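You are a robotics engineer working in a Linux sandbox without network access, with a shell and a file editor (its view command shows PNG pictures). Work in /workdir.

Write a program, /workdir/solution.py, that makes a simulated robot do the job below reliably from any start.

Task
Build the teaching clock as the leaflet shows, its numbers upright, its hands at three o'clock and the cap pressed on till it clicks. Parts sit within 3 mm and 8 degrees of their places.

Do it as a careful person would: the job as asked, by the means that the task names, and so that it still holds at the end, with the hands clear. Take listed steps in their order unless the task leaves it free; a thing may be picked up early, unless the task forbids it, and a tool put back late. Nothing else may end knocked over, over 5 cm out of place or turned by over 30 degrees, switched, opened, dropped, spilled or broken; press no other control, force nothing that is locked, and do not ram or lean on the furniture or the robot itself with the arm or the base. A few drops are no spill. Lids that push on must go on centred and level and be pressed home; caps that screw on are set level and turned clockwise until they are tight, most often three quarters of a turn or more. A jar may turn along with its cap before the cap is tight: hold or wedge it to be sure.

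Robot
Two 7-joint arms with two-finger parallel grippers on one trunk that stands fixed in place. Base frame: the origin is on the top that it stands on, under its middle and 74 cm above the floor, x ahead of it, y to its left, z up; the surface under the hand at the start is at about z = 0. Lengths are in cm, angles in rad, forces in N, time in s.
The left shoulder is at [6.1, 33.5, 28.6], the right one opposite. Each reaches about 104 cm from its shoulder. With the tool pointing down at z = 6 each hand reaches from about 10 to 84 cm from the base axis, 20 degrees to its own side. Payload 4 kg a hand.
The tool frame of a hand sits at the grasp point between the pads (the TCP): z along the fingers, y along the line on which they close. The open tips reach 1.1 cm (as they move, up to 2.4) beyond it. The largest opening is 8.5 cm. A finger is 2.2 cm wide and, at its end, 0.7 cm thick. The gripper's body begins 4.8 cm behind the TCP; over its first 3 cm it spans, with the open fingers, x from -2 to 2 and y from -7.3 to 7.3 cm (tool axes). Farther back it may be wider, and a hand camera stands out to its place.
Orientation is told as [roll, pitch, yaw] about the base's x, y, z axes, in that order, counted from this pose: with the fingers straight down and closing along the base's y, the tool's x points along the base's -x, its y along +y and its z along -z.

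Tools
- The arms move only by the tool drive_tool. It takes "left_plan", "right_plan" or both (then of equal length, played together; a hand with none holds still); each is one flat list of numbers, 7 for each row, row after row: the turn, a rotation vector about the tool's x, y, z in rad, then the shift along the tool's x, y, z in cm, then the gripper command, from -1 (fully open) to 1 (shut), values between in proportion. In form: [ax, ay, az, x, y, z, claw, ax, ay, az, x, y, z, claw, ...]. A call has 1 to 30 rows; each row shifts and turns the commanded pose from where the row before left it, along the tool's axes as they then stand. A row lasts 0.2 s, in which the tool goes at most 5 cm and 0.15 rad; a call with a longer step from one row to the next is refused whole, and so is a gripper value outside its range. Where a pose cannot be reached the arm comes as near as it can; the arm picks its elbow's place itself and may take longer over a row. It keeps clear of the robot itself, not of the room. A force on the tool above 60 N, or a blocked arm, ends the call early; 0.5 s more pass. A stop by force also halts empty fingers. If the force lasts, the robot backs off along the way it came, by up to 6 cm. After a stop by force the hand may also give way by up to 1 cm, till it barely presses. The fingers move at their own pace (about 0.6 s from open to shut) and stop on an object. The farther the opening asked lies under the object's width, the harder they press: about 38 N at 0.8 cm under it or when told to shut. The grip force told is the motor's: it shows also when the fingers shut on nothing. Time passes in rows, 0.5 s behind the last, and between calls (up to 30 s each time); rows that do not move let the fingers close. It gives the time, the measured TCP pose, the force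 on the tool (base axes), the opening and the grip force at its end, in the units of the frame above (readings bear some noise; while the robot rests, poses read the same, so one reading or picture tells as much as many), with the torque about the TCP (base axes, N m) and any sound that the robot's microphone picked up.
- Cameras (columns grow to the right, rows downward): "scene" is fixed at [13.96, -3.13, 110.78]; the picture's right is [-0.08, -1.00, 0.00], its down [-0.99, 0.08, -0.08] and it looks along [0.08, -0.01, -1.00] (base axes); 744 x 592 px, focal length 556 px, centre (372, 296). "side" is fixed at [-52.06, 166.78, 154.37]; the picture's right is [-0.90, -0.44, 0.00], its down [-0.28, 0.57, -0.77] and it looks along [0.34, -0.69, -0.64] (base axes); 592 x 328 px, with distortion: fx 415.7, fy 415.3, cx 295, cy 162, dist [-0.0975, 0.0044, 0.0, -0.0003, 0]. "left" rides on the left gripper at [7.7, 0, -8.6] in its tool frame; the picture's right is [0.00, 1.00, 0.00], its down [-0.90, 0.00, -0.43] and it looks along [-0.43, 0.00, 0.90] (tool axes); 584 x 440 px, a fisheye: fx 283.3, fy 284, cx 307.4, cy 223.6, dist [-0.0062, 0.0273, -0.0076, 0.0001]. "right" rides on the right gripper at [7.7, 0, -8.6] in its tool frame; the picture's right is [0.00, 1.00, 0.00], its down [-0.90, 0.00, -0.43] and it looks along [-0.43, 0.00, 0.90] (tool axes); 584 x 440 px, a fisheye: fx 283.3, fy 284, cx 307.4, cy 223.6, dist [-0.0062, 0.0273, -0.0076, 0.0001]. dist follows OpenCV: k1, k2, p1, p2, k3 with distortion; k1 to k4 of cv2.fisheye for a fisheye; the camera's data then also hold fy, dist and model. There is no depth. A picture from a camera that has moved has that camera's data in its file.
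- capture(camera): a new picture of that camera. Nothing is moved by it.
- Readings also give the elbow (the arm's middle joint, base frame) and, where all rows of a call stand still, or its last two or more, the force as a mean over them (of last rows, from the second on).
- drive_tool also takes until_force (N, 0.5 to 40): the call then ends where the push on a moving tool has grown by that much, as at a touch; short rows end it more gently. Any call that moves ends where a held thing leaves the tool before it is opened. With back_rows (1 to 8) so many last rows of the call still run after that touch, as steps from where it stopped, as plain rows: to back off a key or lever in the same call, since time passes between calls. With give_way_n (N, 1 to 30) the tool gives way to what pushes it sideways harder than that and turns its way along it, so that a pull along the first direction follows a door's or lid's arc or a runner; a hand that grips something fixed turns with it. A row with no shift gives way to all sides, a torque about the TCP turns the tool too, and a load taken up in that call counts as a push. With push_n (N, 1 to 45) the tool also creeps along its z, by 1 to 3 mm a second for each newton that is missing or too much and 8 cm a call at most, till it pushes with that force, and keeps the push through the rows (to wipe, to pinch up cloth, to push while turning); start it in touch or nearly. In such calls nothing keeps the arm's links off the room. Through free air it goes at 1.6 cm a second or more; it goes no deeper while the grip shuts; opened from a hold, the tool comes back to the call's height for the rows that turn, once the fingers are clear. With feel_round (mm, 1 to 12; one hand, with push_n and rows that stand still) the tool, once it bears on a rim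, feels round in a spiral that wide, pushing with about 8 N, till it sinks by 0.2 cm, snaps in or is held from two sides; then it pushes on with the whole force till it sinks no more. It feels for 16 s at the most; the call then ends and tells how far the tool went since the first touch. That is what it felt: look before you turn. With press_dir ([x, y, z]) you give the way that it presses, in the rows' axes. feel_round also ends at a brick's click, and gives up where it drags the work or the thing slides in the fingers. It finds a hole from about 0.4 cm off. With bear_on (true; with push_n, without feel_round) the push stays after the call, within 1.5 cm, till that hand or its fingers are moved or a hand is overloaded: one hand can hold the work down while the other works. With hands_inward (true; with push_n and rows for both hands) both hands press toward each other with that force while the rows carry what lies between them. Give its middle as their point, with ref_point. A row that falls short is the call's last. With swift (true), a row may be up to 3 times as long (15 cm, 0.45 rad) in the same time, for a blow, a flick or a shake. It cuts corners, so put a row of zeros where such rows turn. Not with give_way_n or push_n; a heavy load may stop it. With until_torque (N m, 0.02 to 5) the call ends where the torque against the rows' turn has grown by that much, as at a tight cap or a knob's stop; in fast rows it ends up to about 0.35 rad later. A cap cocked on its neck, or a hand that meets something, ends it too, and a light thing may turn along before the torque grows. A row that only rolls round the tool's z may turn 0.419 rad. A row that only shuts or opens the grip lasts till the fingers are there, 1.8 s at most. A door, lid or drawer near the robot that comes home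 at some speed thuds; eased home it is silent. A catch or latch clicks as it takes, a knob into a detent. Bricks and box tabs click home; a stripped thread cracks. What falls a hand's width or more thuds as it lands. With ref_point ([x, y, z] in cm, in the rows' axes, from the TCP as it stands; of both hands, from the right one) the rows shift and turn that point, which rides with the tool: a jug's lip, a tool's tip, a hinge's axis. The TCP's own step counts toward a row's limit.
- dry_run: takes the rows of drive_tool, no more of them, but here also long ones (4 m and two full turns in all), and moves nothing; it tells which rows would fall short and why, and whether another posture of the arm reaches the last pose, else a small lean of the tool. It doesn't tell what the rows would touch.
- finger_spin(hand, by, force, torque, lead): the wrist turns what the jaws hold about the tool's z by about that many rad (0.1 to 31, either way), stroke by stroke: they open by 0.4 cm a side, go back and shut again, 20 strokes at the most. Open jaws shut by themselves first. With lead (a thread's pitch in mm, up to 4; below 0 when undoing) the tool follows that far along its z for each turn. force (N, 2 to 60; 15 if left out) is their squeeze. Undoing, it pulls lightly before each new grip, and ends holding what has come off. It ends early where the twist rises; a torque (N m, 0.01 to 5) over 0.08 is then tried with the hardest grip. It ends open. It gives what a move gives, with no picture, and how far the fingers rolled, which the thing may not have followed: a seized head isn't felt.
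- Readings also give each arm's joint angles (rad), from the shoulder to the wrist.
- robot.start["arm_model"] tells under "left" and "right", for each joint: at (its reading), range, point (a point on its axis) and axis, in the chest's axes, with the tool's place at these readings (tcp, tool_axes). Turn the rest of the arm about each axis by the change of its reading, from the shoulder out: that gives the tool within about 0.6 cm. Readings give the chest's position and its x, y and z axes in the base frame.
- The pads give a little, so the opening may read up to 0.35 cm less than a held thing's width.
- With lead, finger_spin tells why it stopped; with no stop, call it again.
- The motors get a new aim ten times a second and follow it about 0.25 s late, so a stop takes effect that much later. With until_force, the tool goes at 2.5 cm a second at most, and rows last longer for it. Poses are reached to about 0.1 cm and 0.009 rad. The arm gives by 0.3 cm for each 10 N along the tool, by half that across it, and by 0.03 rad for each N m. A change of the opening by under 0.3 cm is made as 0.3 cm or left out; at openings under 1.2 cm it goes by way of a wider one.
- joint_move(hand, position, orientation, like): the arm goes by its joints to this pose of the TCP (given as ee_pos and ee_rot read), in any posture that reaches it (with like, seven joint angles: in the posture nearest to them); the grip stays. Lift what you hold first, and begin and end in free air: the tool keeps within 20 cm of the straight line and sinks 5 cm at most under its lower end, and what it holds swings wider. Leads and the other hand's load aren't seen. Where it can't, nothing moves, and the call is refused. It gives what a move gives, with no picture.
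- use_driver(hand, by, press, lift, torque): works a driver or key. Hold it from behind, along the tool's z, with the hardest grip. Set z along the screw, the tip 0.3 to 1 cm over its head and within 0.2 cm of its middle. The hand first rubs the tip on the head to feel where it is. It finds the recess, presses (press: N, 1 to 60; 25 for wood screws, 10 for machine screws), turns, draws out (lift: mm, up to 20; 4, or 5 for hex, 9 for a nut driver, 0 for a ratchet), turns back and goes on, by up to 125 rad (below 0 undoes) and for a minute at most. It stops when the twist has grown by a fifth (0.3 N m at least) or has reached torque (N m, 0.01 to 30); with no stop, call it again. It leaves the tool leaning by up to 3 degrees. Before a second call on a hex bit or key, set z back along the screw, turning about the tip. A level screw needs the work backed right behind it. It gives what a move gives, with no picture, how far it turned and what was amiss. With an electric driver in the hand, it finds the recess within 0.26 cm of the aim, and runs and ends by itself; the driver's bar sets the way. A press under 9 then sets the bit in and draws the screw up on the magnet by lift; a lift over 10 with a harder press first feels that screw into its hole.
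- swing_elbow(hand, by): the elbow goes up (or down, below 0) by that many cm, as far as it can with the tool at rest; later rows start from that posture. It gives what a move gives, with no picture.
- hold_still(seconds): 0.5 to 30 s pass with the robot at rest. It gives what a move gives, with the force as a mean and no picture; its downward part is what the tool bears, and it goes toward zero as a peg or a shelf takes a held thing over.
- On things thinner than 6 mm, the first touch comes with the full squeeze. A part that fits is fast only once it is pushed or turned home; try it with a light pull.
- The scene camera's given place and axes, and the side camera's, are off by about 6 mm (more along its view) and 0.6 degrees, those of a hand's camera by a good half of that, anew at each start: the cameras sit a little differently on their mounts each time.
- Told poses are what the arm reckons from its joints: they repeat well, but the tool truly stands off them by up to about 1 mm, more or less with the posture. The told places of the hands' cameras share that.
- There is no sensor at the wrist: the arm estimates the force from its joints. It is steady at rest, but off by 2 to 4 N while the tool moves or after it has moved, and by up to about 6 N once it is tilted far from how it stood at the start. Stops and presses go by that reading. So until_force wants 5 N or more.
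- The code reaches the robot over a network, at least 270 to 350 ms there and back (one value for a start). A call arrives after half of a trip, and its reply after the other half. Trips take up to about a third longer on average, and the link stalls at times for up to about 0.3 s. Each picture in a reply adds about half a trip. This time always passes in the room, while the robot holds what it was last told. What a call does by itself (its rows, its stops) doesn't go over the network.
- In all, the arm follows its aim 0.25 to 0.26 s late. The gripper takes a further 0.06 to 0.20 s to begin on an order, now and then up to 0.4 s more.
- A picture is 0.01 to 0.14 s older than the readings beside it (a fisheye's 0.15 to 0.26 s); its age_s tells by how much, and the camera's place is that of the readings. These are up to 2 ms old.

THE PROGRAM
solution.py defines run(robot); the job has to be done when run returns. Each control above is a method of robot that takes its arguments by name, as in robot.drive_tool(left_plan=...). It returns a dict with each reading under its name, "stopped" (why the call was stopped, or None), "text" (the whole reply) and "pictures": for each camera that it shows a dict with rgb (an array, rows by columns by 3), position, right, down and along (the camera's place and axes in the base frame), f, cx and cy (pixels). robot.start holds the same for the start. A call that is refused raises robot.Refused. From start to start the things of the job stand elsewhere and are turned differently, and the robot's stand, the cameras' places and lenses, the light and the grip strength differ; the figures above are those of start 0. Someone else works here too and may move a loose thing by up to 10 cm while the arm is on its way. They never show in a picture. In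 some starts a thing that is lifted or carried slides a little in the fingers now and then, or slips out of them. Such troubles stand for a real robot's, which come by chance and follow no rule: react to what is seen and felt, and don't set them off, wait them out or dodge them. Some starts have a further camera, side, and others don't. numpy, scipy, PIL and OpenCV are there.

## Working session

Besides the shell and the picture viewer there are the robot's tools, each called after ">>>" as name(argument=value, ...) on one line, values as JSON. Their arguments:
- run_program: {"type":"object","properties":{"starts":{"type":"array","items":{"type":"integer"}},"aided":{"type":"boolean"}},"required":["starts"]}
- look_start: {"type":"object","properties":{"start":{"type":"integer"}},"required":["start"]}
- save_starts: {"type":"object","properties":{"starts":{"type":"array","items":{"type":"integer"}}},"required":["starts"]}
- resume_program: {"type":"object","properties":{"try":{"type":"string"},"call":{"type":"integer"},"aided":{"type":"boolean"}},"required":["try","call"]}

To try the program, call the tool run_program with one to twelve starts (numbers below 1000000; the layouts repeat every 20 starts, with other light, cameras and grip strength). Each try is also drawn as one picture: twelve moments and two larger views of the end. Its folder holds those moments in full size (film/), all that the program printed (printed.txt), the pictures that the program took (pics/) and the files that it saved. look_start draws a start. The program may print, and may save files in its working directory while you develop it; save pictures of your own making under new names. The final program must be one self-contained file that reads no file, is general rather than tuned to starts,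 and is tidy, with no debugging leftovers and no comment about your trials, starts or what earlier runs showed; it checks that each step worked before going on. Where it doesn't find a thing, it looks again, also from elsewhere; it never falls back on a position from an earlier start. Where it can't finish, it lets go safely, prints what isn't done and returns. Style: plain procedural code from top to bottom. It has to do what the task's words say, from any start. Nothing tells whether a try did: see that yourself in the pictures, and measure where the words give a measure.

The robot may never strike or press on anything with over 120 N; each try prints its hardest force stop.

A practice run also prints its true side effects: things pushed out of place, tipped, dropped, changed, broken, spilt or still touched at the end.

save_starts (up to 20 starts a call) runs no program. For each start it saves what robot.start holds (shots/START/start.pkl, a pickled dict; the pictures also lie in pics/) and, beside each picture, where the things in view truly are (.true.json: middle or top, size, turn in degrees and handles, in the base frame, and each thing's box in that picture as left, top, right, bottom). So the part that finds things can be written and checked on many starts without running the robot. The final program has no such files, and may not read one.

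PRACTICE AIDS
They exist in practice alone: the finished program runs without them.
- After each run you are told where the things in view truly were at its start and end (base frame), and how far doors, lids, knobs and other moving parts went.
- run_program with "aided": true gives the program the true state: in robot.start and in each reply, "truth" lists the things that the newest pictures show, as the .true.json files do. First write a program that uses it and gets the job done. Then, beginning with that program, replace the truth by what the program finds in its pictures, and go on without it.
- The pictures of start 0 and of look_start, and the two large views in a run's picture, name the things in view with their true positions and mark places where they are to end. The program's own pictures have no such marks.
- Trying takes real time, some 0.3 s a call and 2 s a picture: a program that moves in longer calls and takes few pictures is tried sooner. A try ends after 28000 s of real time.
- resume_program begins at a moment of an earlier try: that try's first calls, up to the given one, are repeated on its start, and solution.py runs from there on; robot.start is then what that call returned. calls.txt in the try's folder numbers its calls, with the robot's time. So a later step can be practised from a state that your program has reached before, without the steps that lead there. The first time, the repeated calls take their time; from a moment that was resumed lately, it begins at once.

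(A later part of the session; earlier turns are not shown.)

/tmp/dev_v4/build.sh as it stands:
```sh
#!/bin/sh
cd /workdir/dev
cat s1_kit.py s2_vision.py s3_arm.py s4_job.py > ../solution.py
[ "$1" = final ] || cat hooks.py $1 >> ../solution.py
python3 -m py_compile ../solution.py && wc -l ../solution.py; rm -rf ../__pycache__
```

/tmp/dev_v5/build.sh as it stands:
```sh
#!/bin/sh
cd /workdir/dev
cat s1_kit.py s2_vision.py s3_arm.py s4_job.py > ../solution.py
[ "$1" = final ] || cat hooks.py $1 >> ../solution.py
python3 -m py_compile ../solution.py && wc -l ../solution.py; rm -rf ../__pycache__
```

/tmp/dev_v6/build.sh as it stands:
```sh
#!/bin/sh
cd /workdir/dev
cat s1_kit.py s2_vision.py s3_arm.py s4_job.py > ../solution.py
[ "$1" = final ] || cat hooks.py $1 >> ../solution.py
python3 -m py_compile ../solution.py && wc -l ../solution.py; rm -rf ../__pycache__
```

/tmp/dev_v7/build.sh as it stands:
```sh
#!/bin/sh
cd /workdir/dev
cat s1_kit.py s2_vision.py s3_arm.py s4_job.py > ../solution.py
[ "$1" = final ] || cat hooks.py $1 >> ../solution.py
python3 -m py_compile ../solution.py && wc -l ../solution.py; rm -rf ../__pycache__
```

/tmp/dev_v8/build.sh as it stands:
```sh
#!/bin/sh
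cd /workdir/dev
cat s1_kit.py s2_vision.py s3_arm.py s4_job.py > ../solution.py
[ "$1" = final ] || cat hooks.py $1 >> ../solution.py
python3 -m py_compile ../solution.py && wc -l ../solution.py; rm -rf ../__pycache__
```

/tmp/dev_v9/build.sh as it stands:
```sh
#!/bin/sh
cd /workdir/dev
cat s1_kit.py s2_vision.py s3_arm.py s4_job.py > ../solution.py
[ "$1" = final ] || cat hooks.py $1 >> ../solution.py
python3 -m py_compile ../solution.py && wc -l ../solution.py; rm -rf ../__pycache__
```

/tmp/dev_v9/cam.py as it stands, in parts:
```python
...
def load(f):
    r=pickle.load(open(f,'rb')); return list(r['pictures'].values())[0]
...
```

View /tmp/o.png

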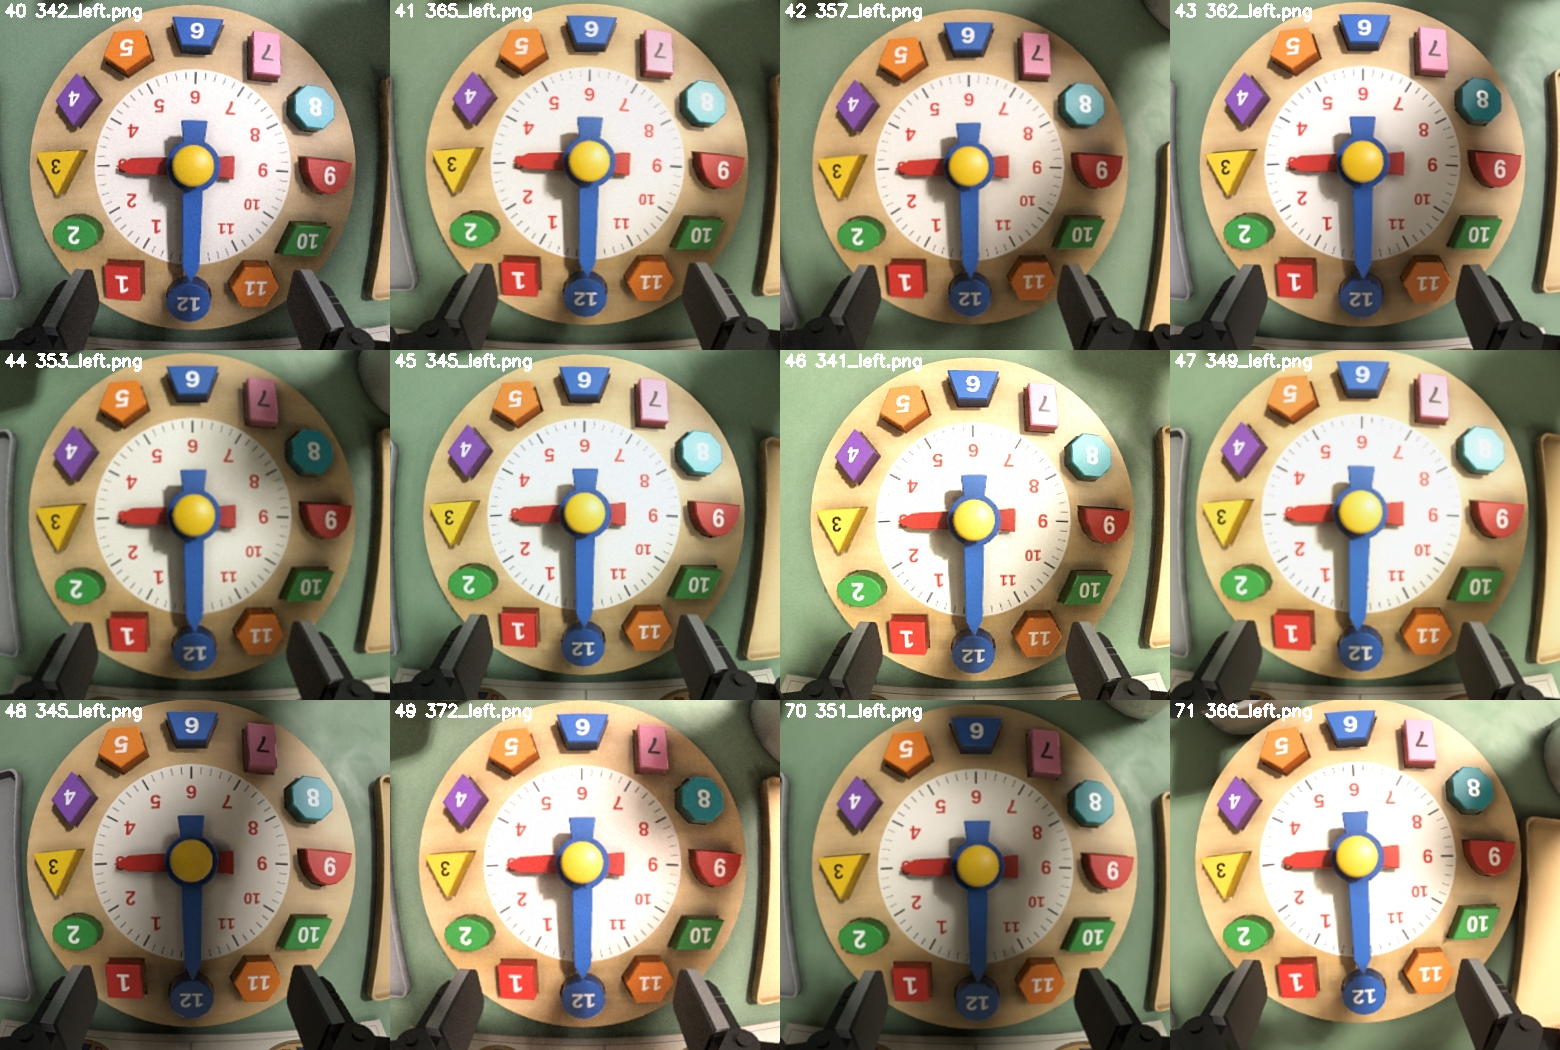

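View /tmp/o2.png

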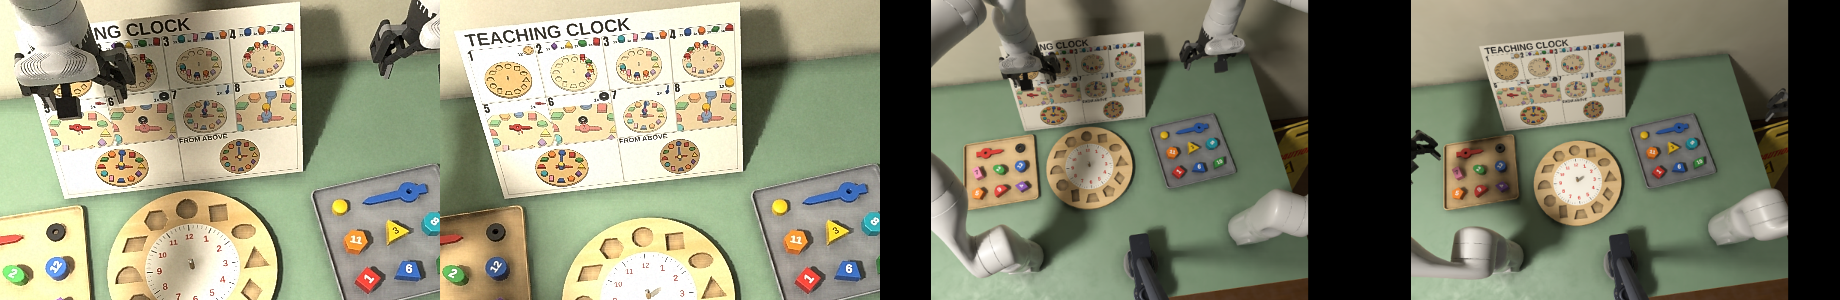

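```bash
cd /workdir; python3 - <<'E'
import glob,os,json
for s in [40,41,42,43,44,45,46,47,48,49,70,71]:
    F=sorted((f for f in glob.glob(f'runs/023_start{s}/pics/*.json') if not os.path.basename(f).startswith('000')),key=lambda f:int(os.path.basename(f).split('_')[0]))
    calls=[l.split() for l in open(f'runs/023_start{s}/calls.txt')]
    seq=''; k=0
    for c in calls:
        if c[3]=='capture':
            b=os.path.basename(F[k]); z=json.load(open(F[k]))['position'][2]; k+=1
            seq+='S' if 'scene' in b else 'H' if z>19.5 else 'c'
        elif c[3]=='dry_run': seq+='|'
    print(s,seq.count('|'),seq)
E
```

```text
40 16 HHHHHHHHHHHHc|ccc|ccc|ccc|ccc|ccc|ccc|ccc|Hcc|ccc|Hcc|ccc|ccHc|ccc|ccc|ccHc|cSHH
41 17 HHHHHHHHHHHc|ccc|ccc|ccc|Hc|ccc|ccc|ccc|ccc|Hcc|ccc|Hcc|ccc|ccHc|cSHHc|ccc|ccHc|cHH
42 16 HHHSHHHHHHHHHHHHHc|ccc|ccc|ccc|Hcc|ccc|ccc|ccc|Hcc|ccc|ccc|ccc|ccHc|ccc|ccc|ccHc|cSHH
43 17 HHHHHHHHHHHHHc|ccc|ccc|ccc|Hc|ccc|ccc|ccc|ccc|Hcc|ccc|Hcc|ccc|ccHc|ccc|ccc|ccHc|cSHH
44 16 HHHHHHHHHHHHHc|cccc|cccc|ccc|ccc|ccc|ccc|ccc|ccc|ccc|Hcc|ccc|ccHc|Hcc|ccc|ccHc|cHH
45 16 HHHHHHHHHHHHHc|ccc|ccc|ccc|ccc|ccc|ccc|ccc|ccc|ccc|Hcc|ccc|ccHc|ccc|ccc|ccHc|cHH
46 16 HHHHHHHHHHHHHc|ccc|ccc|ccc|ccc|ccc|ccc|ccc|ccc|ccc|Hcc|ccc|ccHc|ccc|ccc|ccHc|cHH
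47 16 HHHHHHHHHHHHHSHc|ccc|ccc|ccc|ccc|ccc|ccc|ccc|ccc|ccc|Hcc|ccc|ccHc|ccc|ccc|ccHc|cHH
48 16 SHHHHHHHHHHHHHc|ccc|ccc|ccc|ccc|ccc|ccc|ccc|ccc|ccc|Hcc|ccc|ccHc|ccc|ccc|ccHc|cHH
49 17 HHHHHHHHHHHHHHHc|ccc|ccc|cccc|ccc|ccc|ccc|ccc|ccc|ccc|Hcc|ccc|ccHc|Hc|ccc|ccc|ccHc|cHH
70 16 HHHHHHHHHHHHHc|cHc|ccc|ccc|ccc|ccc|ccc|ccc|ccc|ccc|Hcc|ccc|ccHc|ccc|ccc|ccHc|cHH
71 16 HHHSHHHHHHHHHHHHHHc|ccc|ccc|ccc|Hccc|ccc|ccc|ccc|Hcc|ccc|Hcc|ccc|ccHc|Hcc|ccc|ccHc|cHH
```

```bash
cd /workdir; for p in "41 4" "43 4" "49 13" "41 5"; do set -- $p; n=$(grep dry_run runs/023_start$1/calls.txt | sed -n "$2p" | cut -d' ' -f1); echo "start $1 approach $2:"; sed -n "$((n-2)),$((n+10))p" runs/023_start$1/calls.txt | tr '\n' ';'; echo; done
```

```text
start 41 approach 4:
91 190.9 s drive_tool;92 191.1 s capture;93 191.8 s dry_run;94 194.6 s drive_tool;95 195.9 s drive_tool;96 200.3 s drive_tool;97 201.7 s drive_tool;98 203.3 s drive_tool;99 204.4 s drive_tool;100 210.2 s joint_move;101 215.2 s joint_move;102 216.6 s drive_tool;103 216.9 s capture;
start 43 approach 4:
97 203.3 s drive_tool;98 203.7 s capture;99 204.3 s dry_run;100 207.1 s drive_tool;101 208.4 s drive_tool;102 212.2 s drive_tool;103 213.6 s drive_tool;104 215.1 s drive_tool;105 216.7 s drive_tool;106 218.2 s joint_move;107 219.2 s drive_tool;108 219.5 s capture;109 223.2 s joint_move;
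start 49 approach 13:
246 493.7 s drive_tool;247 494.0 s capture;248 494.6 s dry_run;249 497.8 s drive_tool;250 499.2 s drive_tool;251 501.3 s drive_tool;252 502.9 s drive_tool;253 504.2 s drive_tool;254 506.7 s joint_move;255 507.7 s drive_tool;256 508.1 s capture;257 515.3 s joint_move;258 516.5 s drive_tool;
start 41 approach 5:
106 228.8 s drive_tool;107 229.1 s capture;108 229.6 s dry_run;109 232.4 s drive_tool;110 233.6 s drive_tool;111 235.4 s drive_tool;112 235.7 s capture;113 237.1 s drive_tool;114 240.0 s drive_tool;115 241.2 s drive_tool;116 242.6 s drive_tool;117 242.8 s capture;118 244.7 s drive_tool;
```

```bash
cd /workdir; python3 - <<'E'
import glob,os,cv2,numpy as np
rows=[]
for s,call in ((41,92),(43,98),(49,247)):
    F=sorted((f for f in glob.glob(f'runs/023_start{s}/pics/*.png') if not os.path.basename(f).startswith('000')),key=lambda f:int(os.path.basename(f).split('_')[0]))
    caps=[int(l.split()[0]) for l in open(f'runs/023_start{s}/calls.txt') if 'capture' in l]
    k=caps.index(call); ims=[]
    for j in range(k,k+3):
        im=cv2.resize(cv2.imread(F[j]),(467,352)); cv2.putText(im,f'{s} call {caps[j]}',(4,16),0,.55,(255,255,255),2); ims.append(im)
    rows.append(np.hstack(ims))
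cv2.imwrite('/tmp/o.png',np.vstack(rows))
E
```

```text
(no output)
```

View /tmp/o.png

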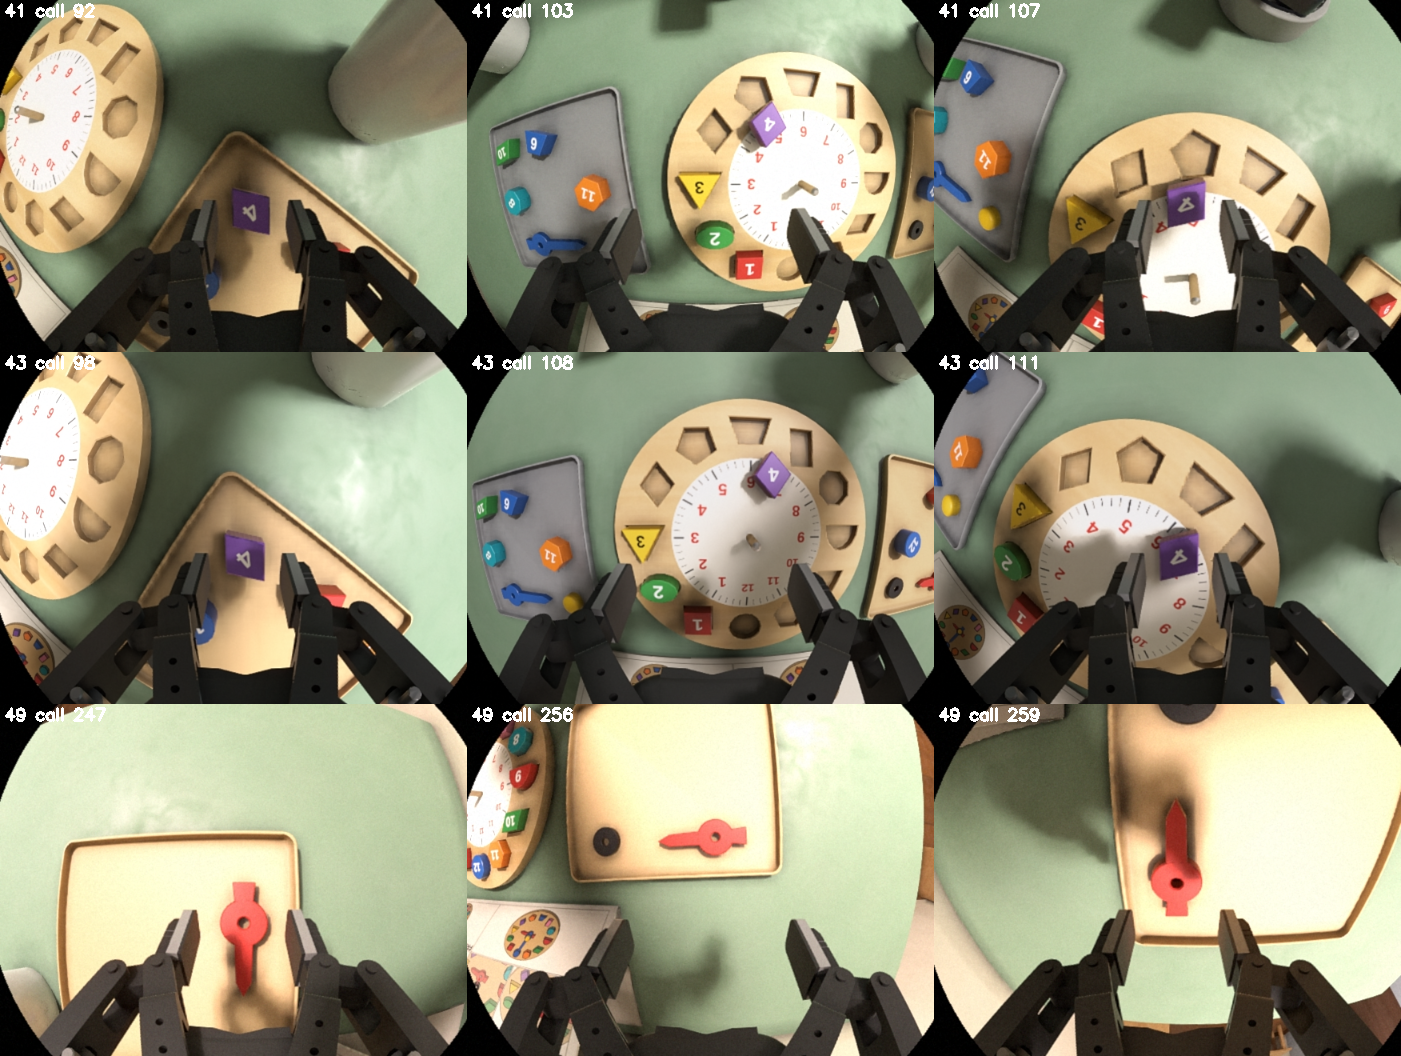

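```bash
cd /workdir; cat > solution.py <<'E'
def run(robot):
    s = robot.start
    print({k: s[k] for k in s if k.startswith(("left_ee_pos", "left_finger", "left_gripper", "left_wrist", "stopped", "heard"))})
E
```

```text
(no output)
```

>>> resume_program(try="023_start49", call=251)

```text
start 49: the program ran to its end; ended at 501 s after 0 calls; force stops 0; side effects: none; picture: runs/024_start49/film.png
truly, at the start (base frame, cm): teaching clock face middle [21.8, 12.0, 2.9], turned -90.0 degrees; oblong number block middle [23.4, 47.4, 1.6], turned -68.0 degrees; oval number block middle [23.6, 40.5, 1.6], turned -123.0 degrees; round number block middle [23.8, 33.6, 1.6], turned -38.0 degrees; pentagon number block middle [16.7, 47.1, 1.6], turned -103.0 degrees; half-round number block middle [16.8, 40.3, 1.6], turned -58.0 degrees; diamond number block middle [16.9, 33.4, 1.6], turned -13.0 degrees; hexagon number block middle [23.4, -11.4, 1.6], turned -112.0 degrees; triangle number block middle [24.3, -18.1, 1.6], turned -72.0 degrees; octagon number block middle [24.2, -25.2, 1.6], turned -147.0 degrees; square number block middle [16.5, -11.8, 1.6], turned -52.0 degrees; trapezium number block middle [16.9, -18.7, 1.6], turned -107.0 degrees; slanted number block middle [17.3, -25.6, 1.6], turned -77.0 degrees; hour hand middle [30.4, 43.8, 0.9], turned -178.0 degrees; spacer ring middle [30.7, 33.9, 0.8], turned -88.0 degrees; minute hand middle [30.8, -20.3, 0.9], turned 3.0 degrees
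truly, at the end (base frame, cm): teaching clock face middle [21.8, 11.9, 2.9], turned -90.0 degrees; oblong number block middle [12.6, 17.2, 2.2], turned -90.0 degrees; oval number block middle [27.1, 2.7, 2.2], turned -91.0 degrees; round number block middle [32.4, 11.9, 2.2], turned -90.0 degrees; pentagon number block middle [12.8, 6.5, 2.2], turned -90.0 degrees; half-round number block middle [21.9, 22.4, 2.2], turned -91.0 degrees; diamond number block middle [16.5, 2.6, 2.2], turned -90.0 degrees; hexagon number block middle [31.0, 17.2, 2.2], turned -90.0 degrees; triangle number block middle [22.4, 1.2, 2.2], turned -91.0 degrees; octagon number block middle [16.5, 21.1, 2.2], turned -90.0 degrees; square number block middle [31.0, 6.6, 2.2], turned -91.0 degrees; trapezium number block middle [11.2, 11.9, 2.2], turned -90.0 degrees; slanted number block middle [27.1, 21.1, 2.2], turned -90.0 degrees; hour hand middle [30.7, 44.4, 0.9], turned -177.0 degrees; spacer ring middle [30.7, 33.9, 0.8], turned -88.0 degrees; minute hand middle [30.8, -20.3, 0.9], turned 3.0 degrees
{'stopped': None, 'left_ee_pos': [30.3, 43.9, 3.46], 'left_wrist_force': [3.2, 0.2, 2.1], 'left_finger_gap': 5.04, 'left_gripper_force': 0.0}
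```

>>> resume_program(try="023_start49", call=250)

```text
start 49: the program ran to its end; ended at 499 s after 0 calls; force stops 0; side effects: clock hour is still touched; picture: runs/025_start49/film.png
truly, at the start (base frame, cm): teaching clock face middle [21.8, 12.0, 2.9], turned -90.0 degrees; oblong number block middle [23.4, 47.4, 1.6], turned -68.0 degrees; oval number block middle [23.6, 40.5, 1.6], turned -123.0 degrees; round number block middle [23.8, 33.6, 1.6], turned -38.0 degrees; pentagon number block middle [16.7, 47.1, 1.6], turned -103.0 degrees; half-round number block middle [16.8, 40.3, 1.6], turned -58.0 degrees; diamond number block middle [16.9, 33.4, 1.6], turned -13.0 degrees; hexagon number block middle [23.4, -11.4, 1.6], turned -112.0 degrees; triangle number block middle [24.3, -18.1, 1.6], turned -72.0 degrees; octagon number block middle [24.2, -25.2, 1.6], turned -147.0 degrees; square number block middle [16.5, -11.8, 1.6], turned -52.0 degrees; trapezium number block middle [16.9, -18.7, 1.6], turned -107.0 degrees; slanted number block middle [17.3, -25.6, 1.6], turned -77.0 degrees; hour hand middle [30.4, 43.8, 0.9], turned -178.0 degrees; spacer ring middle [30.7, 33.9, 0.8], turned -88.0 degrees; minute hand middle [30.8, -20.3, 0.9], turned 3.0 degrees
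truly, at the end (base frame, cm): teaching clock face middle [21.8, 11.9, 2.9], turned -90.0 degrees; oblong number block middle [12.6, 17.2, 2.2], turned -90.0 degrees; oval number block middle [27.1, 2.7, 2.2], turned -91.0 degrees; round number block middle [32.4, 11.9, 2.2], turned -90.0 degrees; pentagon number block middle [12.8, 6.5, 2.2], turned -90.0 degrees; half-round number block middle [21.9, 22.4, 2.2], turned -91.0 degrees; diamond number block middle [16.5, 2.6, 2.2], turned -90.0 degrees; hexagon number block middle [31.0, 17.2, 2.2], turned -90.0 degrees; triangle number block middle [22.4, 1.2, 2.2], turned -91.0 degrees; octagon number block middle [16.5, 21.1, 2.2], turned -90.0 degrees; square number block middle [31.0, 6.6, 2.2], turned -91.0 degrees; trapezium number block middle [11.2, 11.9, 2.2], turned -90.0 degrees; slanted number block middle [27.1, 21.1, 2.2], turned -90.0 degrees; hour hand middle [30.4, 43.9, 0.9], turned -179.0 degrees; spacer ring middle [30.7, 33.9, 0.8], turned -88.0 degrees; minute hand middle [30.8, -20.3, 0.9], turned 3.0 degrees
{'stopped': None, 'left_ee_pos': [30.32, 43.88, 3.53], 'left_wrist_force': [0.7, -5.9, 13.9], 'left_finger_gap': 3.0, 'left_gripper_force': 30.7}
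```

```bash
cd /workdir; dev/build.sh final; cmp solution.py runs/023_start40/solution.py && echo identical
```

```text
1680 ../solution.py
identical
```

>>> run_program(starts=[52,53,54,55,56,57,58,59])

```text
start 52: the program ran to its end; ended at 643 s after 301 calls; force stops 0; side effects: none; picture: runs/026_start52/film.png
truly, at the start (base frame, cm): teaching clock face middle [26.8, 7.0, 2.9], turned -90.0 degrees; oblong number block middle [28.2, 42.2, 1.6], turned -70.0 degrees; oval number block middle [28.2, 35.3, 1.6], turned -125.0 degrees; round number block middle [28.1, 28.4, 1.6], turned -40.0 degrees; pentagon number block middle [21.5, 42.1, 1.6], turned -105.0 degrees; half-round number block middle [21.4, 35.4, 1.6], turned -60.0 degrees; diamond number block middle [21.2, 28.4, 1.6], turned -15.0 degrees; hexagon number block middle [29.2, -17.8, 1.6], turned -117.0 degrees; triangle number block middle [29.5, -24.6, 1.6], turned -77.0 degrees; octagon number block middle [28.8, -31.6, 1.6], turned -152.0 degrees; square number block middle [22.3, -17.6, 1.6], turned -57.0 degrees; trapezium number block middle [22.1, -24.5, 1.6], turned -112.0 degrees; slanted number block middle [21.9, -31.4, 1.6], turned -82.0 degrees; hour hand middle [35.1, 38.4, 0.9], turned 180.0 degrees; spacer ring middle [35.0, 28.5, 0.8], turned -90.0 degrees; minute hand middle [35.8, -27.3, 0.9], turned -2.0 degrees
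truly, at the end (base frame, cm): teaching clock face middle [26.7, 7.2, 2.9], turned -90.0 degrees; oblong number block middle [17.5, 12.5, 2.2], turned -90.0 degrees; oval number block middle [32.0, -2.0, 2.2], turned -90.0 degrees; round number block middle [37.3, 7.3, 2.2], turned -90.0 degrees; pentagon number block middle [17.7, 1.8, 2.2], turned -89.0 degrees; half-round number block middle [26.8, 17.8, 2.2], turned -89.0 degrees; diamond number block middle [21.4, -2.1, 2.2], turned -89.0 degrees; hexagon number block middle [35.8, 12.5, 2.2], turned -90.0 degrees; triangle number block middle [27.3, -3.4, 2.2], turned -90.0 degrees; octagon number block middle [21.3, 16.3, 2.2], turned -89.0 degrees; square number block middle [35.9, 1.9, 2.2], turned -90.0 degrees; trapezium number block middle [16.1, 7.2, 2.2], turned -90.0 degrees; slanted number block middle [31.9, 16.4, 2.2], turned -90.0 degrees; hour hand middle [26.7, 5.8, 2.5], turned -179.0 degrees; spacer ring middle [26.7, 7.2, 3.4], turned -89.0 degrees; minute hand middle [29.3, 7.3, 4.2], turned -89.0 degrees
The clock is built.

start 53: the program ran to its end; ended at 681 s after 324 calls; force stops 0; side effects: none; picture: runs/026_start53/film.png
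truly, at the start (base frame, cm): teaching clock face middle [26.8, 7.0, 2.9], turned -90.0 degrees; oblong number block middle [29.4, 42.5, 1.6], turned -73.0 degrees; oval number block middle [29.1, 35.6, 1.6], turned -128.0 degrees; round number block middle [28.7, 28.7, 1.6], turned -43.0 degrees; pentagon number block middle [22.7, 42.8, 1.6], turned -108.0 degrees; half-round number block middle [22.3, 36.0, 1.6], turned -63.0 degrees; diamond number block middle [21.9, 29.0, 1.6], turned -18.0 degrees; hexagon number block middle [28.1, -14.3, 1.6], turned -112.0 degrees; triangle number block middle [29.0, -21.0, 1.6], turned -72.0 degrees; octagon number block middle [28.8, -28.1, 1.6], turned -147.0 degrees; square number block middle [21.2, -14.6, 1.6], turned -52.0 degrees; trapezium number block middle [21.5, -21.5, 1.6], turned -107.0 degrees; slanted number block middle [21.9, -28.4, 1.6], turned -77.0 degrees; hour hand middle [36.1, 38.4, 0.9], turned 177.0 degrees; spacer ring middle [35.6, 28.5, 0.8], turned -93.0 degrees; minute hand middle [35.4, -23.2, 0.9], turned 3.0 degrees
truly, at the end (base frame, cm): teaching clock face middle [26.6, 6.8, 2.9], turned -90.0 degrees; oblong number block middle [17.5, 12.1, 2.2], turned -90.0 degrees; oval number block middle [32.0, -2.4, 2.2], turned -90.0 degrees; round number block middle [37.3, 6.9, 2.2], turned -90.0 degrees; pentagon number block middle [17.7, 1.4, 2.2], turned -90.0 degrees; half-round number block middle [26.8, 17.4, 2.2], turned -90.0 degrees; diamond number block middle [21.3, -2.4, 2.2], turned -90.0 degrees; hexagon number block middle [35.9, 12.2, 2.2], turned -89.0 degrees; triangle number block middle [27.3, -3.8, 2.2], turned -90.0 degrees; octagon number block middle [21.4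, 15.9, 2.2], turned -90.0 degrees; square number block middle [35.8, 1.5, 2.2], turned -90.0 degrees; trapezium number block middle [16.0, 6.7, 2.2], turned -91.0 degrees; slanted number block middle [31.9, 16.0, 2.2], turned -89.0 degrees; hour hand middle [26.7, 5.4, 2.5], turned -180.0 degrees; spacer ring middle [26.6, 6.8, 3.4], turned -93.0 degrees; minute hand middle [29.3, 6.8, 4.2], turned -89.0 degrees
The clock is built.

start 54: the program ran to its end; ended at 649 s after 304 calls; force stops 0; side effects: none; picture: runs/026_start54/film.png
truly, at the start (base frame, cm): teaching clock face middle [26.9, 7.3, 2.9], turned -90.0 degrees; oblong number block middle [28.0, 42.1, 1.6], turned -71.0 degrees; oval number block middle [28.0, 35.2, 1.6], turned -126.0 degrees; round number block middle [27.9, 28.3, 1.6], turned -41.0 degrees; pentagon number block middle [21.3, 42.2, 1.6], turned -106.0 degrees; half-round number block middle [21.2, 35.4, 1.6], turned -61.0 degrees; diamond number block middle [21.0, 28.4, 1.6], turned -16.0 degrees; hexagon number block middle [28.5, -17.2, 1.6], turned -115.0 degrees; triangle number block middle [29.2, -24.0, 1.6], turned -75.0 degrees; octagon number block middle [28.7, -31.0, 1.6], turned -150.0 degrees; square number block middle [21.6, -17.3, 1.6], turned -55.0 degrees; trapezium number block middle [21.7, -24.2, 1.6], turned -110.0 degrees; slanted number block middle [21.8, -31.1, 1.6], turned -80.0 degrees; hour hand middle [34.9, 38.3, 0.9], turned 179.0 degrees; spacer ring middle [34.8, 28.3, 0.8], turned -91.0 degrees; minute hand middle [35.5, -26.4, 0.9], turned 0.0 degrees
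truly, at the end (base frame, cm): teaching clock face middle [26.9, 7.3, 2.9], turned -90.0 degrees; oblong number block middle [17.7, 12.7, 2.2], turned -90.0 degrees; oval number block middle [32.2, -1.9, 2.2], turned -90.0 degrees; round number block middle [37.5, 7.2, 2.2], turned -90.0 degrees; pentagon number block middle [17.8, 2.0, 2.2], turned -90.0 degrees; half-round number block middle [27.2, 17.8, 2.2], turned -90.0 degrees; diamond number block middle [21.5, -1.9, 2.2], turned -90.0 degrees; hexagon number block middle [36.2, 12.5, 2.2], turned -90.0 degrees; triangle number block middle [27.4, -3.3, 2.2], turned -91.0 degrees; octagon number block middle [21.7, 16.5, 2.2], turned -90.0 degrees; square number block middle [36.1, 1.9, 2.2], turned -91.0 degrees; trapezium number block middle [16.3, 7.3, 2.2], turned -91.0 degrees; slanted number block middle [32.2, 16.4, 2.2], turned -90.0 degrees; hour hand middle [26.9, 5.9, 2.5], turned 180.0 degrees; spacer ring middle [26.9, 7.3, 3.4], turned -91.0 degrees; minute hand middle [29.5, 7.3, 4.2], turned -90.0 degrees
The clock is built.

start 55: the program ran to its end; ended at 619 s after 304 calls; force stops 0; side effects: none; picture: runs/026_start55/film.png
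truly, at the start (base frame, cm): teaching clock face middle [31.8, 2.0, 2.9], turned -90.0 degrees; oblong number block middle [34.1, 36.9, 1.6], turned -72.0 degrees; oval number block middle [33.9, 30.0, 1.6], turned -127.0 degrees; round number block middle [33.7, 23.1, 1.6], turned -42.0 degrees; pentagon number block middle [27.4, 37.0, 1.6], turned -107.0 degrees; half-round number block middle [15.3, 26.0, 1.2], turned -153.0 degrees; diamond number block middle [26.8, 23.3, 1.6], turned -17.0 degrees; hexagon number block middle [33.4, -21.1, 1.6], turned -113.0 degrees; triangle number block middle [34.2, -27.9, 1.6], turned -73.0 degrees; octagon number block middle [33.9, -34.9, 1.6], turned -148.0 degrees; square number block middle [26.5, -21.4, 1.6], turned -53.0 degrees; trapezium number block middle [26.8, -28.3, 1.6], turned -108.0 degrees; slanted number block middle [27.0, -35.2, 1.6], turned -78.0 degrees; hour hand middle [40.9, 32.9, 0.9], turned 178.0 degrees; spacer ring middle [40.6, 23.0, 0.8], turned -92.0 degrees; minute hand middle [40.7, -30.1, 0.9], turned 2.0 degrees
truly, at the end (base frame, cm): teaching clock face middle [31.8, 2.0, 2.9], turned -90.0 degrees; oblong number block middle [22.7, 7.3, 2.2], turned -90.0 degrees; oval number block middle [37.1, -7.2, 2.2], turned -90.0 degrees; round number block middle [42.5, 2.0, 2.2], turned -90.0 degrees; pentagon number block middle [22.8, -3.3, 2.2], turned -89.0 degrees; half-round number block middle [32.0, 12.6, 2.2], turned -91.0 degrees; diamond number block middle [26.6, -7.1, 2.2], turned -90.0 degrees; hexagon number block middle [41.0, 7.4, 2.2], turned -90.0 degrees; triangle number block middle [32.4, -8.7, 2.2], turned -90.0 degrees; octagon number block middle [26.5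, 11.1, 2.2], turned -90.0 degrees; square number block middle [41.0, -3.3, 2.2], turned -90.0 degrees; trapezium number block middle [21.2, 2.0, 2.2], turned -91.0 degrees; slanted number block middle [37.0, 11.2, 2.2], turned -90.0 degrees; hour hand middle [31.8, 0.7, 2.5], turned -180.0 degrees; spacer ring middle [31.8, 2.0, 3.4], turned -92.0 degrees; minute hand middle [34.4, 2.0, 4.2], turned -90.0 degrees
The clock is built.

start 56: the program ran to its end; ended at 628 s after 298 calls; force stops 0; side effects: none; picture: runs/026_start56/film.png
truly, at the start (base frame, cm): teaching clock face middle [36.8, 7.0, 2.9], turned -90.0 degrees; oblong number block middle [37.9, 43.4, 1.6], turned -70.0 degrees; oval number block middle [37.9, 36.5, 1.6], turned -125.0 degrees; round number block middle [37.9, 29.6, 1.6], turned -40.0 degrees; pentagon number block middle [31.2, 43.4, 1.6], turned -105.0 degrees; half-round number block middle [31.1, 36.6, 1.6], turned -60.0 degrees; diamond number block middle [31.0, 29.6, 1.6], turned -15.0 degrees; hexagon number block middle [38.4, -19.2, 1.6], turned -110.0 degrees; triangle number block middle [39.5, -25.9, 1.6], turned -70.0 degrees; octagon number block middle [39.5, -32.9, 1.6], turned -145.0 degrees; square number block middle [31.5, -19.7, 1.6], turned -50.0 degrees; trapezium number block middle [32.0, -26.6, 1.6], turned -105.0 degrees; slanted number block middle [32.6, -33.5, 1.6], turned -75.0 degrees; hour hand middle [44.8, 39.7, 0.9], turned -180.0 degrees; spacer ring middle [44.8, 29.7, 0.8], turned -90.0 degrees; minute hand middle [46.0, -27.8, 0.9], turned 5.0 degrees
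truly, at the end (base frame, cm): teaching clock face middle [36.8, 7.0, 2.9], turned -90.0 degrees; oblong number block middle [27.6, 12.3, 2.2], turned -90.0 degrees; oval number block middle [42.1, -2.2, 2.2], turned -89.0 degrees; round number block middle [47.4, 7.0, 2.2], turned -90.0 degrees; pentagon number block middle [27.8, 1.7, 2.2], turned -89.0 degrees; half-round number block middle [37.0, 17.6, 2.2], turned -89.0 degrees; diamond number block middle [31.5, -2.2, 2.2], turned -90.0 degrees; hexagon number block middle [46.0, 12.2, 2.2], turned -90.0 degrees; triangle number block middle [37.4, -3.6, 2.2], turned -90.0 degrees; octagon number block middle [31.6, 16.2, 2.2], turned -91.0 degrees; square number block middle [46.0, 1.7, 2.2], turned -91.0 degrees; trapezium number block middle [26.2, 7.0, 2.2], turned -91.0 degrees; slanted number block middle [42.0, 16.2, 2.2], turned -90.0 degrees; hour hand middle [36.8, 5.7, 2.5], turned -180.0 degrees; spacer ring middle [36.8, 7.0, 3.4], turned -89.0 degrees; minute hand middle [39.5, 7.0, 4.2], turned -90.0 degrees
The clock is built.

start 57: the program ran to its end; ended at 694 s after 312 calls; force stops 0; side effects: none; picture: runs/026_start57/film.png
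truly, at the start (base frame, cm): teaching clock face middle [31.8, 12.0, 2.9], turned -90.0 degrees; oblong number block middle [33.8, 49.0, 1.6], turned -69.0 degrees; oval number block middle [33.9, 42.1, 1.6], turned -124.0 degrees; round number block middle [34.1, 35.2, 1.6], turned -39.0 degrees; pentagon number block middle [27.1, 48.8, 1.6], turned -104.0 degrees; half-round number block middle [27.2, 42.1, 1.6], turned -59.0 degrees; diamond number block middle [27.2, 35.1, 1.6], turned -14.0 degrees; hexagon number block middle [34.3, -13.1, 1.6], turned -119.0 degrees; triangle number block middle [34.4, -19.9, 1.6], turned -79.0 degrees; octagon number block middle [33.4, -26.9, 1.6], turned -154.0 degrees; square number block middle [27.4, -12.7, 1.6], turned -59.0 degrees; trapezium number block middle [27.0, -19.5, 1.6], turned -114.0 degrees; slanted number block middle [26.5, -26.4, 1.6], turned -84.0 degrees; hour hand middle [40.8, 45.4, 0.9], turned -179.0 degrees; spacer ring middle [41.0, 35.5, 0.8], turned -89.0 degrees; minute hand middle [40.6, -22.8, 0.9], turned -4.0 degrees
truly, at the end (base frame, cm): teaching clock face middle [31.8, 12.1, 2.9], turned -90.0 degrees; oblong number block middle [22.6, 17.4, 2.2], turned -90.0 degrees; oval number block middle [37.2, 2.9, 2.2], turned -90.0 degrees; round number block middle [42.5, 12.1, 2.2], turned -90.0 degrees; pentagon number block middle [22.8, 6.8, 2.2], turned -88.0 degrees; half-round number block middle [32.0, 22.7, 2.2], turned -88.0 degrees; diamond number block middle [26.6, 2.9, 2.2], turned -90.0 degrees; hexagon number block middle [41.1, 17.4, 2.2], turned -90.0 degrees; triangle number block middle [32.4, 1.4, 2.2], turned -90.0 degrees; octagon number block middle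 [26.5, 21.2, 2.2], turned -90.0 degrees; square number block middle [41.0, 6.7, 2.2], turned -90.0 degrees; trapezium number block middle [21.2, 12.1, 2.2], turned -91.0 degrees; slanted number block middle [37.1, 21.3, 2.2], turned -89.0 degrees; hour hand middle [31.9, 10.7, 2.5], turned -180.0 degrees; spacer ring middle [31.8, 12.1, 3.4], turned -97.0 degrees; minute hand middle [34.4, 12.1, 4.2], turned -90.0 degrees
The clock is built.

start 58: the program ran to its end; ended at 658 s after 304 calls; force stops 0; side effects: none; picture: runs/026_start58/film.png
truly, at the start (base frame, cm): teaching clock face middle [26.8, 7.0, 2.9], turned -90.0 degrees; oblong number block middle [28.5, 42.5, 1.6], turned -66.0 degrees; oval number block middle [28.9, 35.6, 1.6], turned -121.0 degrees; round number block middle [29.4, 28.7, 1.6], turned -36.0 degrees; pentagon number block middle [21.8, 42.0, 1.6], turned -101.0 degrees; half-round number block middle [22.2, 35.3, 1.6], turned -56.0 degrees; diamond number block middle [22.5, 28.3, 1.6], turned -11.0 degrees; hexagon number block middle [28.7, -19.8, 1.6], turned -118.0 degrees; triangle number block middle [28.9, -26.6, 1.6], turned -78.0 degrees; octagon number block middle [28.0, -33.6, 1.6], turned -153.0 degrees; square number block middle [21.8, -19.5, 1.6], turned -58.0 degrees; trapezium number block middle [21.5, -26.4, 1.6], turned -113.0 degrees; slanted number block middle [21.1, -33.3, 1.6], turned -83.0 degrees; hour hand middle [35.6, 39.2, 0.9], turned -176.0 degrees; spacer ring middle [36.3, 29.3, 0.8], turned -86.0 degrees; minute hand middle [35.1, -29.4, 0.9], turned -3.0 degrees
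truly, at the end (base frame, cm): teaching clock face middle [26.4, 6.8, 2.9], turned -90.0 degrees; oblong number block middle [17.3, 12.1, 2.2], turned -90.0 degrees; oval number block middle [31.8, -2.4, 2.2], turned -90.0 degrees; round number block middle [37.1, 6.8, 2.2], turned -90.0 degrees; pentagon number block middle [17.5, 1.5, 2.2], turned -90.0 degrees; half-round number block middle [26.6, 17.4, 2.2], turned -90.0 degrees; diamond number block middle [21.2, -2.4, 2.2], turned -90.0 degrees; hexagon number block middle [35.7, 12.1, 2.2], turned -90.0 degrees; triangle number block middle [27.1, -3.8, 2.2], turned -90.0 degrees; octagon number block middle [21.2, 16.0, 2.2], turned -90.0 degrees; square number block middle [35.7, 1.5, 2.2], turned -90.0 degrees; trapezium number block middle [15.9, 6.8, 2.2], turned -90.0 degrees; slanted number block middle [31.7, 16.0, 2.2], turned -90.0 degrees; hour hand middle [26.4, 5.4, 2.5], turned 179.0 degrees; spacer ring middle [26.5, 6.8, 3.4], turned -99.0 degrees; minute hand middle [29.1, 6.8, 4.2], turned -90.0 degrees
The clock is built.

start 59: the program ran to its end; ended at 649 s after 301 calls; force stops 0; side effects: none; picture: runs/026_start59/film.png
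truly, at the start (base frame, cm): teaching clock face middle [26.8, 7.0, 2.9], turned -90.0 degrees; oblong number block middle [27.9, 43.4, 1.6], turned -70.0 degrees; oval number block middle [27.9, 36.5, 1.6], turned -125.0 degrees; round number block middle [27.9, 29.6, 1.6], turned -40.0 degrees; pentagon number block middle [21.2, 43.4, 1.6], turned -105.0 degrees; half-round number block middle [21.1, 36.6, 1.6], turned -60.0 degrees; diamond number block middle [21.0, 29.6, 1.6], turned -15.0 degrees; hexagon number block middle [27.8, -14.8, 1.6], turned -112.0 degrees; triangle number block middle [28.7, -21.5, 1.6], turned -72.0 degrees; octagon number block middle [28.4, -28.6, 1.6], turned -147.0 degrees; square number block middle [20.9, -15.1, 1.6], turned -52.0 degrees; trapezium number block middle [21.2, -22.0, 1.6], turned -107.0 degrees; slanted number block middle [21.6, -28.9, 1.6], turned -77.0 degrees; hour hand middle [34.8, 39.7, 0.9], turned -180.0 degrees; spacer ring middle [34.8, 29.7, 0.8], turned -90.0 degrees; minute hand middle [35.1, -23.7, 0.9], turned 3.0 degrees
truly, at the end (base frame, cm): teaching clock face middle [26.5, 7.0, 2.9], turned -90.0 degrees; oblong number block middle [17.4, 12.3, 2.2], turned -90.0 degrees; oval number block middle [31.9, -2.2, 2.2], turned -90.0 degrees; round number block middle [37.2, 7.0, 2.2], turned -90.0 degrees; pentagon number block middle [17.6, 1.6, 2.2], turned -90.0 degrees; half-round number block middle [26.7, 17.5, 2.2], turned -90.0 degrees; diamond number block middle [21.2, -2.3, 2.2], turned -90.0 degrees; hexagon number block middle [35.7, 12.2, 2.2], turned -90.0 degrees; triangle number block middle [27.2, -3.7, 2.2], turned -90.0 degrees; octagon number block middle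 [21.3, 16.1, 2.2], turned -90.0 degrees; square number block middle [35.7, 1.7, 2.2], turned -90.0 degrees; trapezium number block middle [15.9, 6.9, 2.2], turned -91.0 degrees; slanted number block middle [31.8, 16.1, 2.2], turned -90.0 degrees; hour hand middle [26.6, 5.6, 2.5], turned 180.0 degrees; spacer ring middle [26.6, 6.9, 3.4], turned -90.0 degrees; minute hand middle [29.2, 7.0, 4.2], turned -90.0 degrees
The clock is built.
```

```bash
cd /workdir; python3 - <<'E'
import glob,cv2,os,json,numpy as np
ims=[]
for s in range(52,60):
    F=sorted((f for f in glob.glob(f'runs/026_start{s}/pics/*.png') if not os.path.basename(f).startswith('000')),key=lambda f:int(os.path.basename(f).split('_')[0]))
    im=cv2.imread(F[-1])[0:350,115:505].copy()
    cv2.putText(im,f'{s}',(4,16),0,.55,(255,255,255),2); ims.append(im)
    seq='';k=0;n=None
    for c in (l.split() for l in open(f'runs/026_start{s}/calls.txt')):
        if c[3]=='capture':
            z=json.load(open(F[k][:-3]+'json'))['position'][2]; seq+='S' if 'scene' in F[k] else 'H' if z>19.5 else 'c'; k+=1
        elif c[3]=='dry_run': seq+='|'; n=0; continue
        if n is not None:
            if c[3]=='drive_tool': n+=1
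            else:
                if n!=3: seq+=f'({n})'
                n=None
    print(s,seq.count('|'),seq)
cv2.imwrite('/tmp/o.png',np.vstack([np.hstack(ims[i:i+4]) for i in (0,4)]))
E
cmp solution.py runs/026_start52/solution.py && echo identical
```

```text
52 16 HHHHHHHHHHHHHc|ccc|ccc|ccc|ccc|ccc|ccc|ccc|ccc|ccc|Hcc|ccc|ccHc|ccc|ccc|ccHc|cHH
53 17 HHHHHHHHHHHHHc|ccc|ccc|cccc|ccc|ccc|ccc|ccccc|(6)Hc|Hcc|ccc|Hcc|ccc|ccHc|ccc|ccc|ccHc|cHH
54 16 HHHHHHHHHHHHHHc|ccc|ccc|ccc|ccc|ccc|ccc|ccc|ccc|ccc|Hcc|ccc|ccHc|ccc|ccc|ccHc|cHH
55 16 HHHHHHHHHHHHHc|ccc|ccc|ccc|ccc|ccc|ccc|ccc|ccc|ccc|Hcc|ccc|ccHHc|ccc|ccHc|ccHc|cHH
56 16 HHHHHHHHHHHHHc|ccc|ccc|ccc|ccc|ccc|ccc|ccc|ccc|ccc|Hcc|ccc|ccHc|ccc|ccc|ccHc|cHH
57 16 HHHHHHHHHHHHHc|ccc|ccc|ccccc|Hcc|ccc|ccc|ccc|ccc|ccc|Hcc|ccc|ccHc|ccc|ccc|ccHc|cHH
58 16 HHHHHHHHHHHHHc|ccc|ccc|ccc|ccc|ccc|ccc|ccc|ccc|ccc|Hcc|ccc|ccHc|ccc|ccc|ccHc|cHH
59 16 HHHHHHHHHHHHHc|ccc|ccc|ccc|ccc|ccc|ccc|ccc|ccc|ccc|Hcc|ccc|ccHc|ccc|ccc|ccHc|cHH
identical
```

View /tmp/o.png

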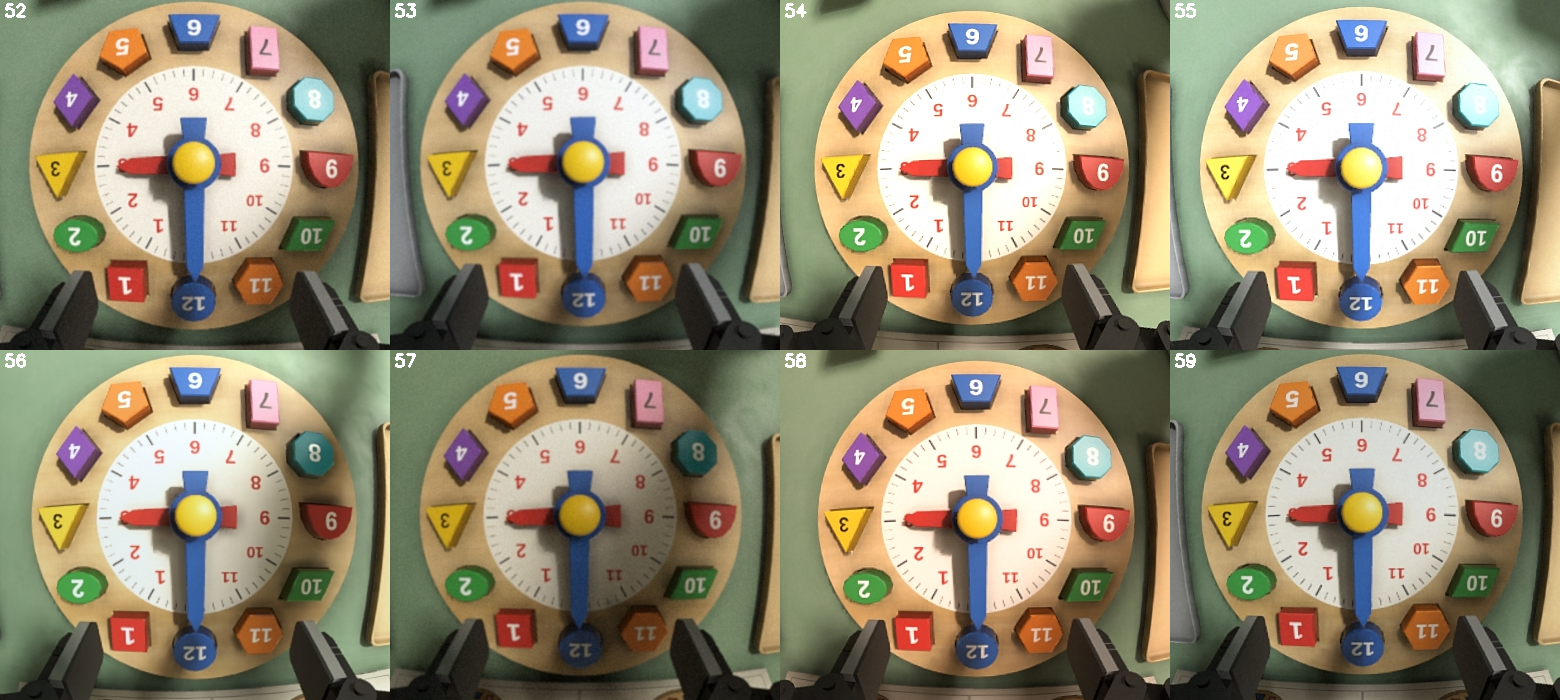

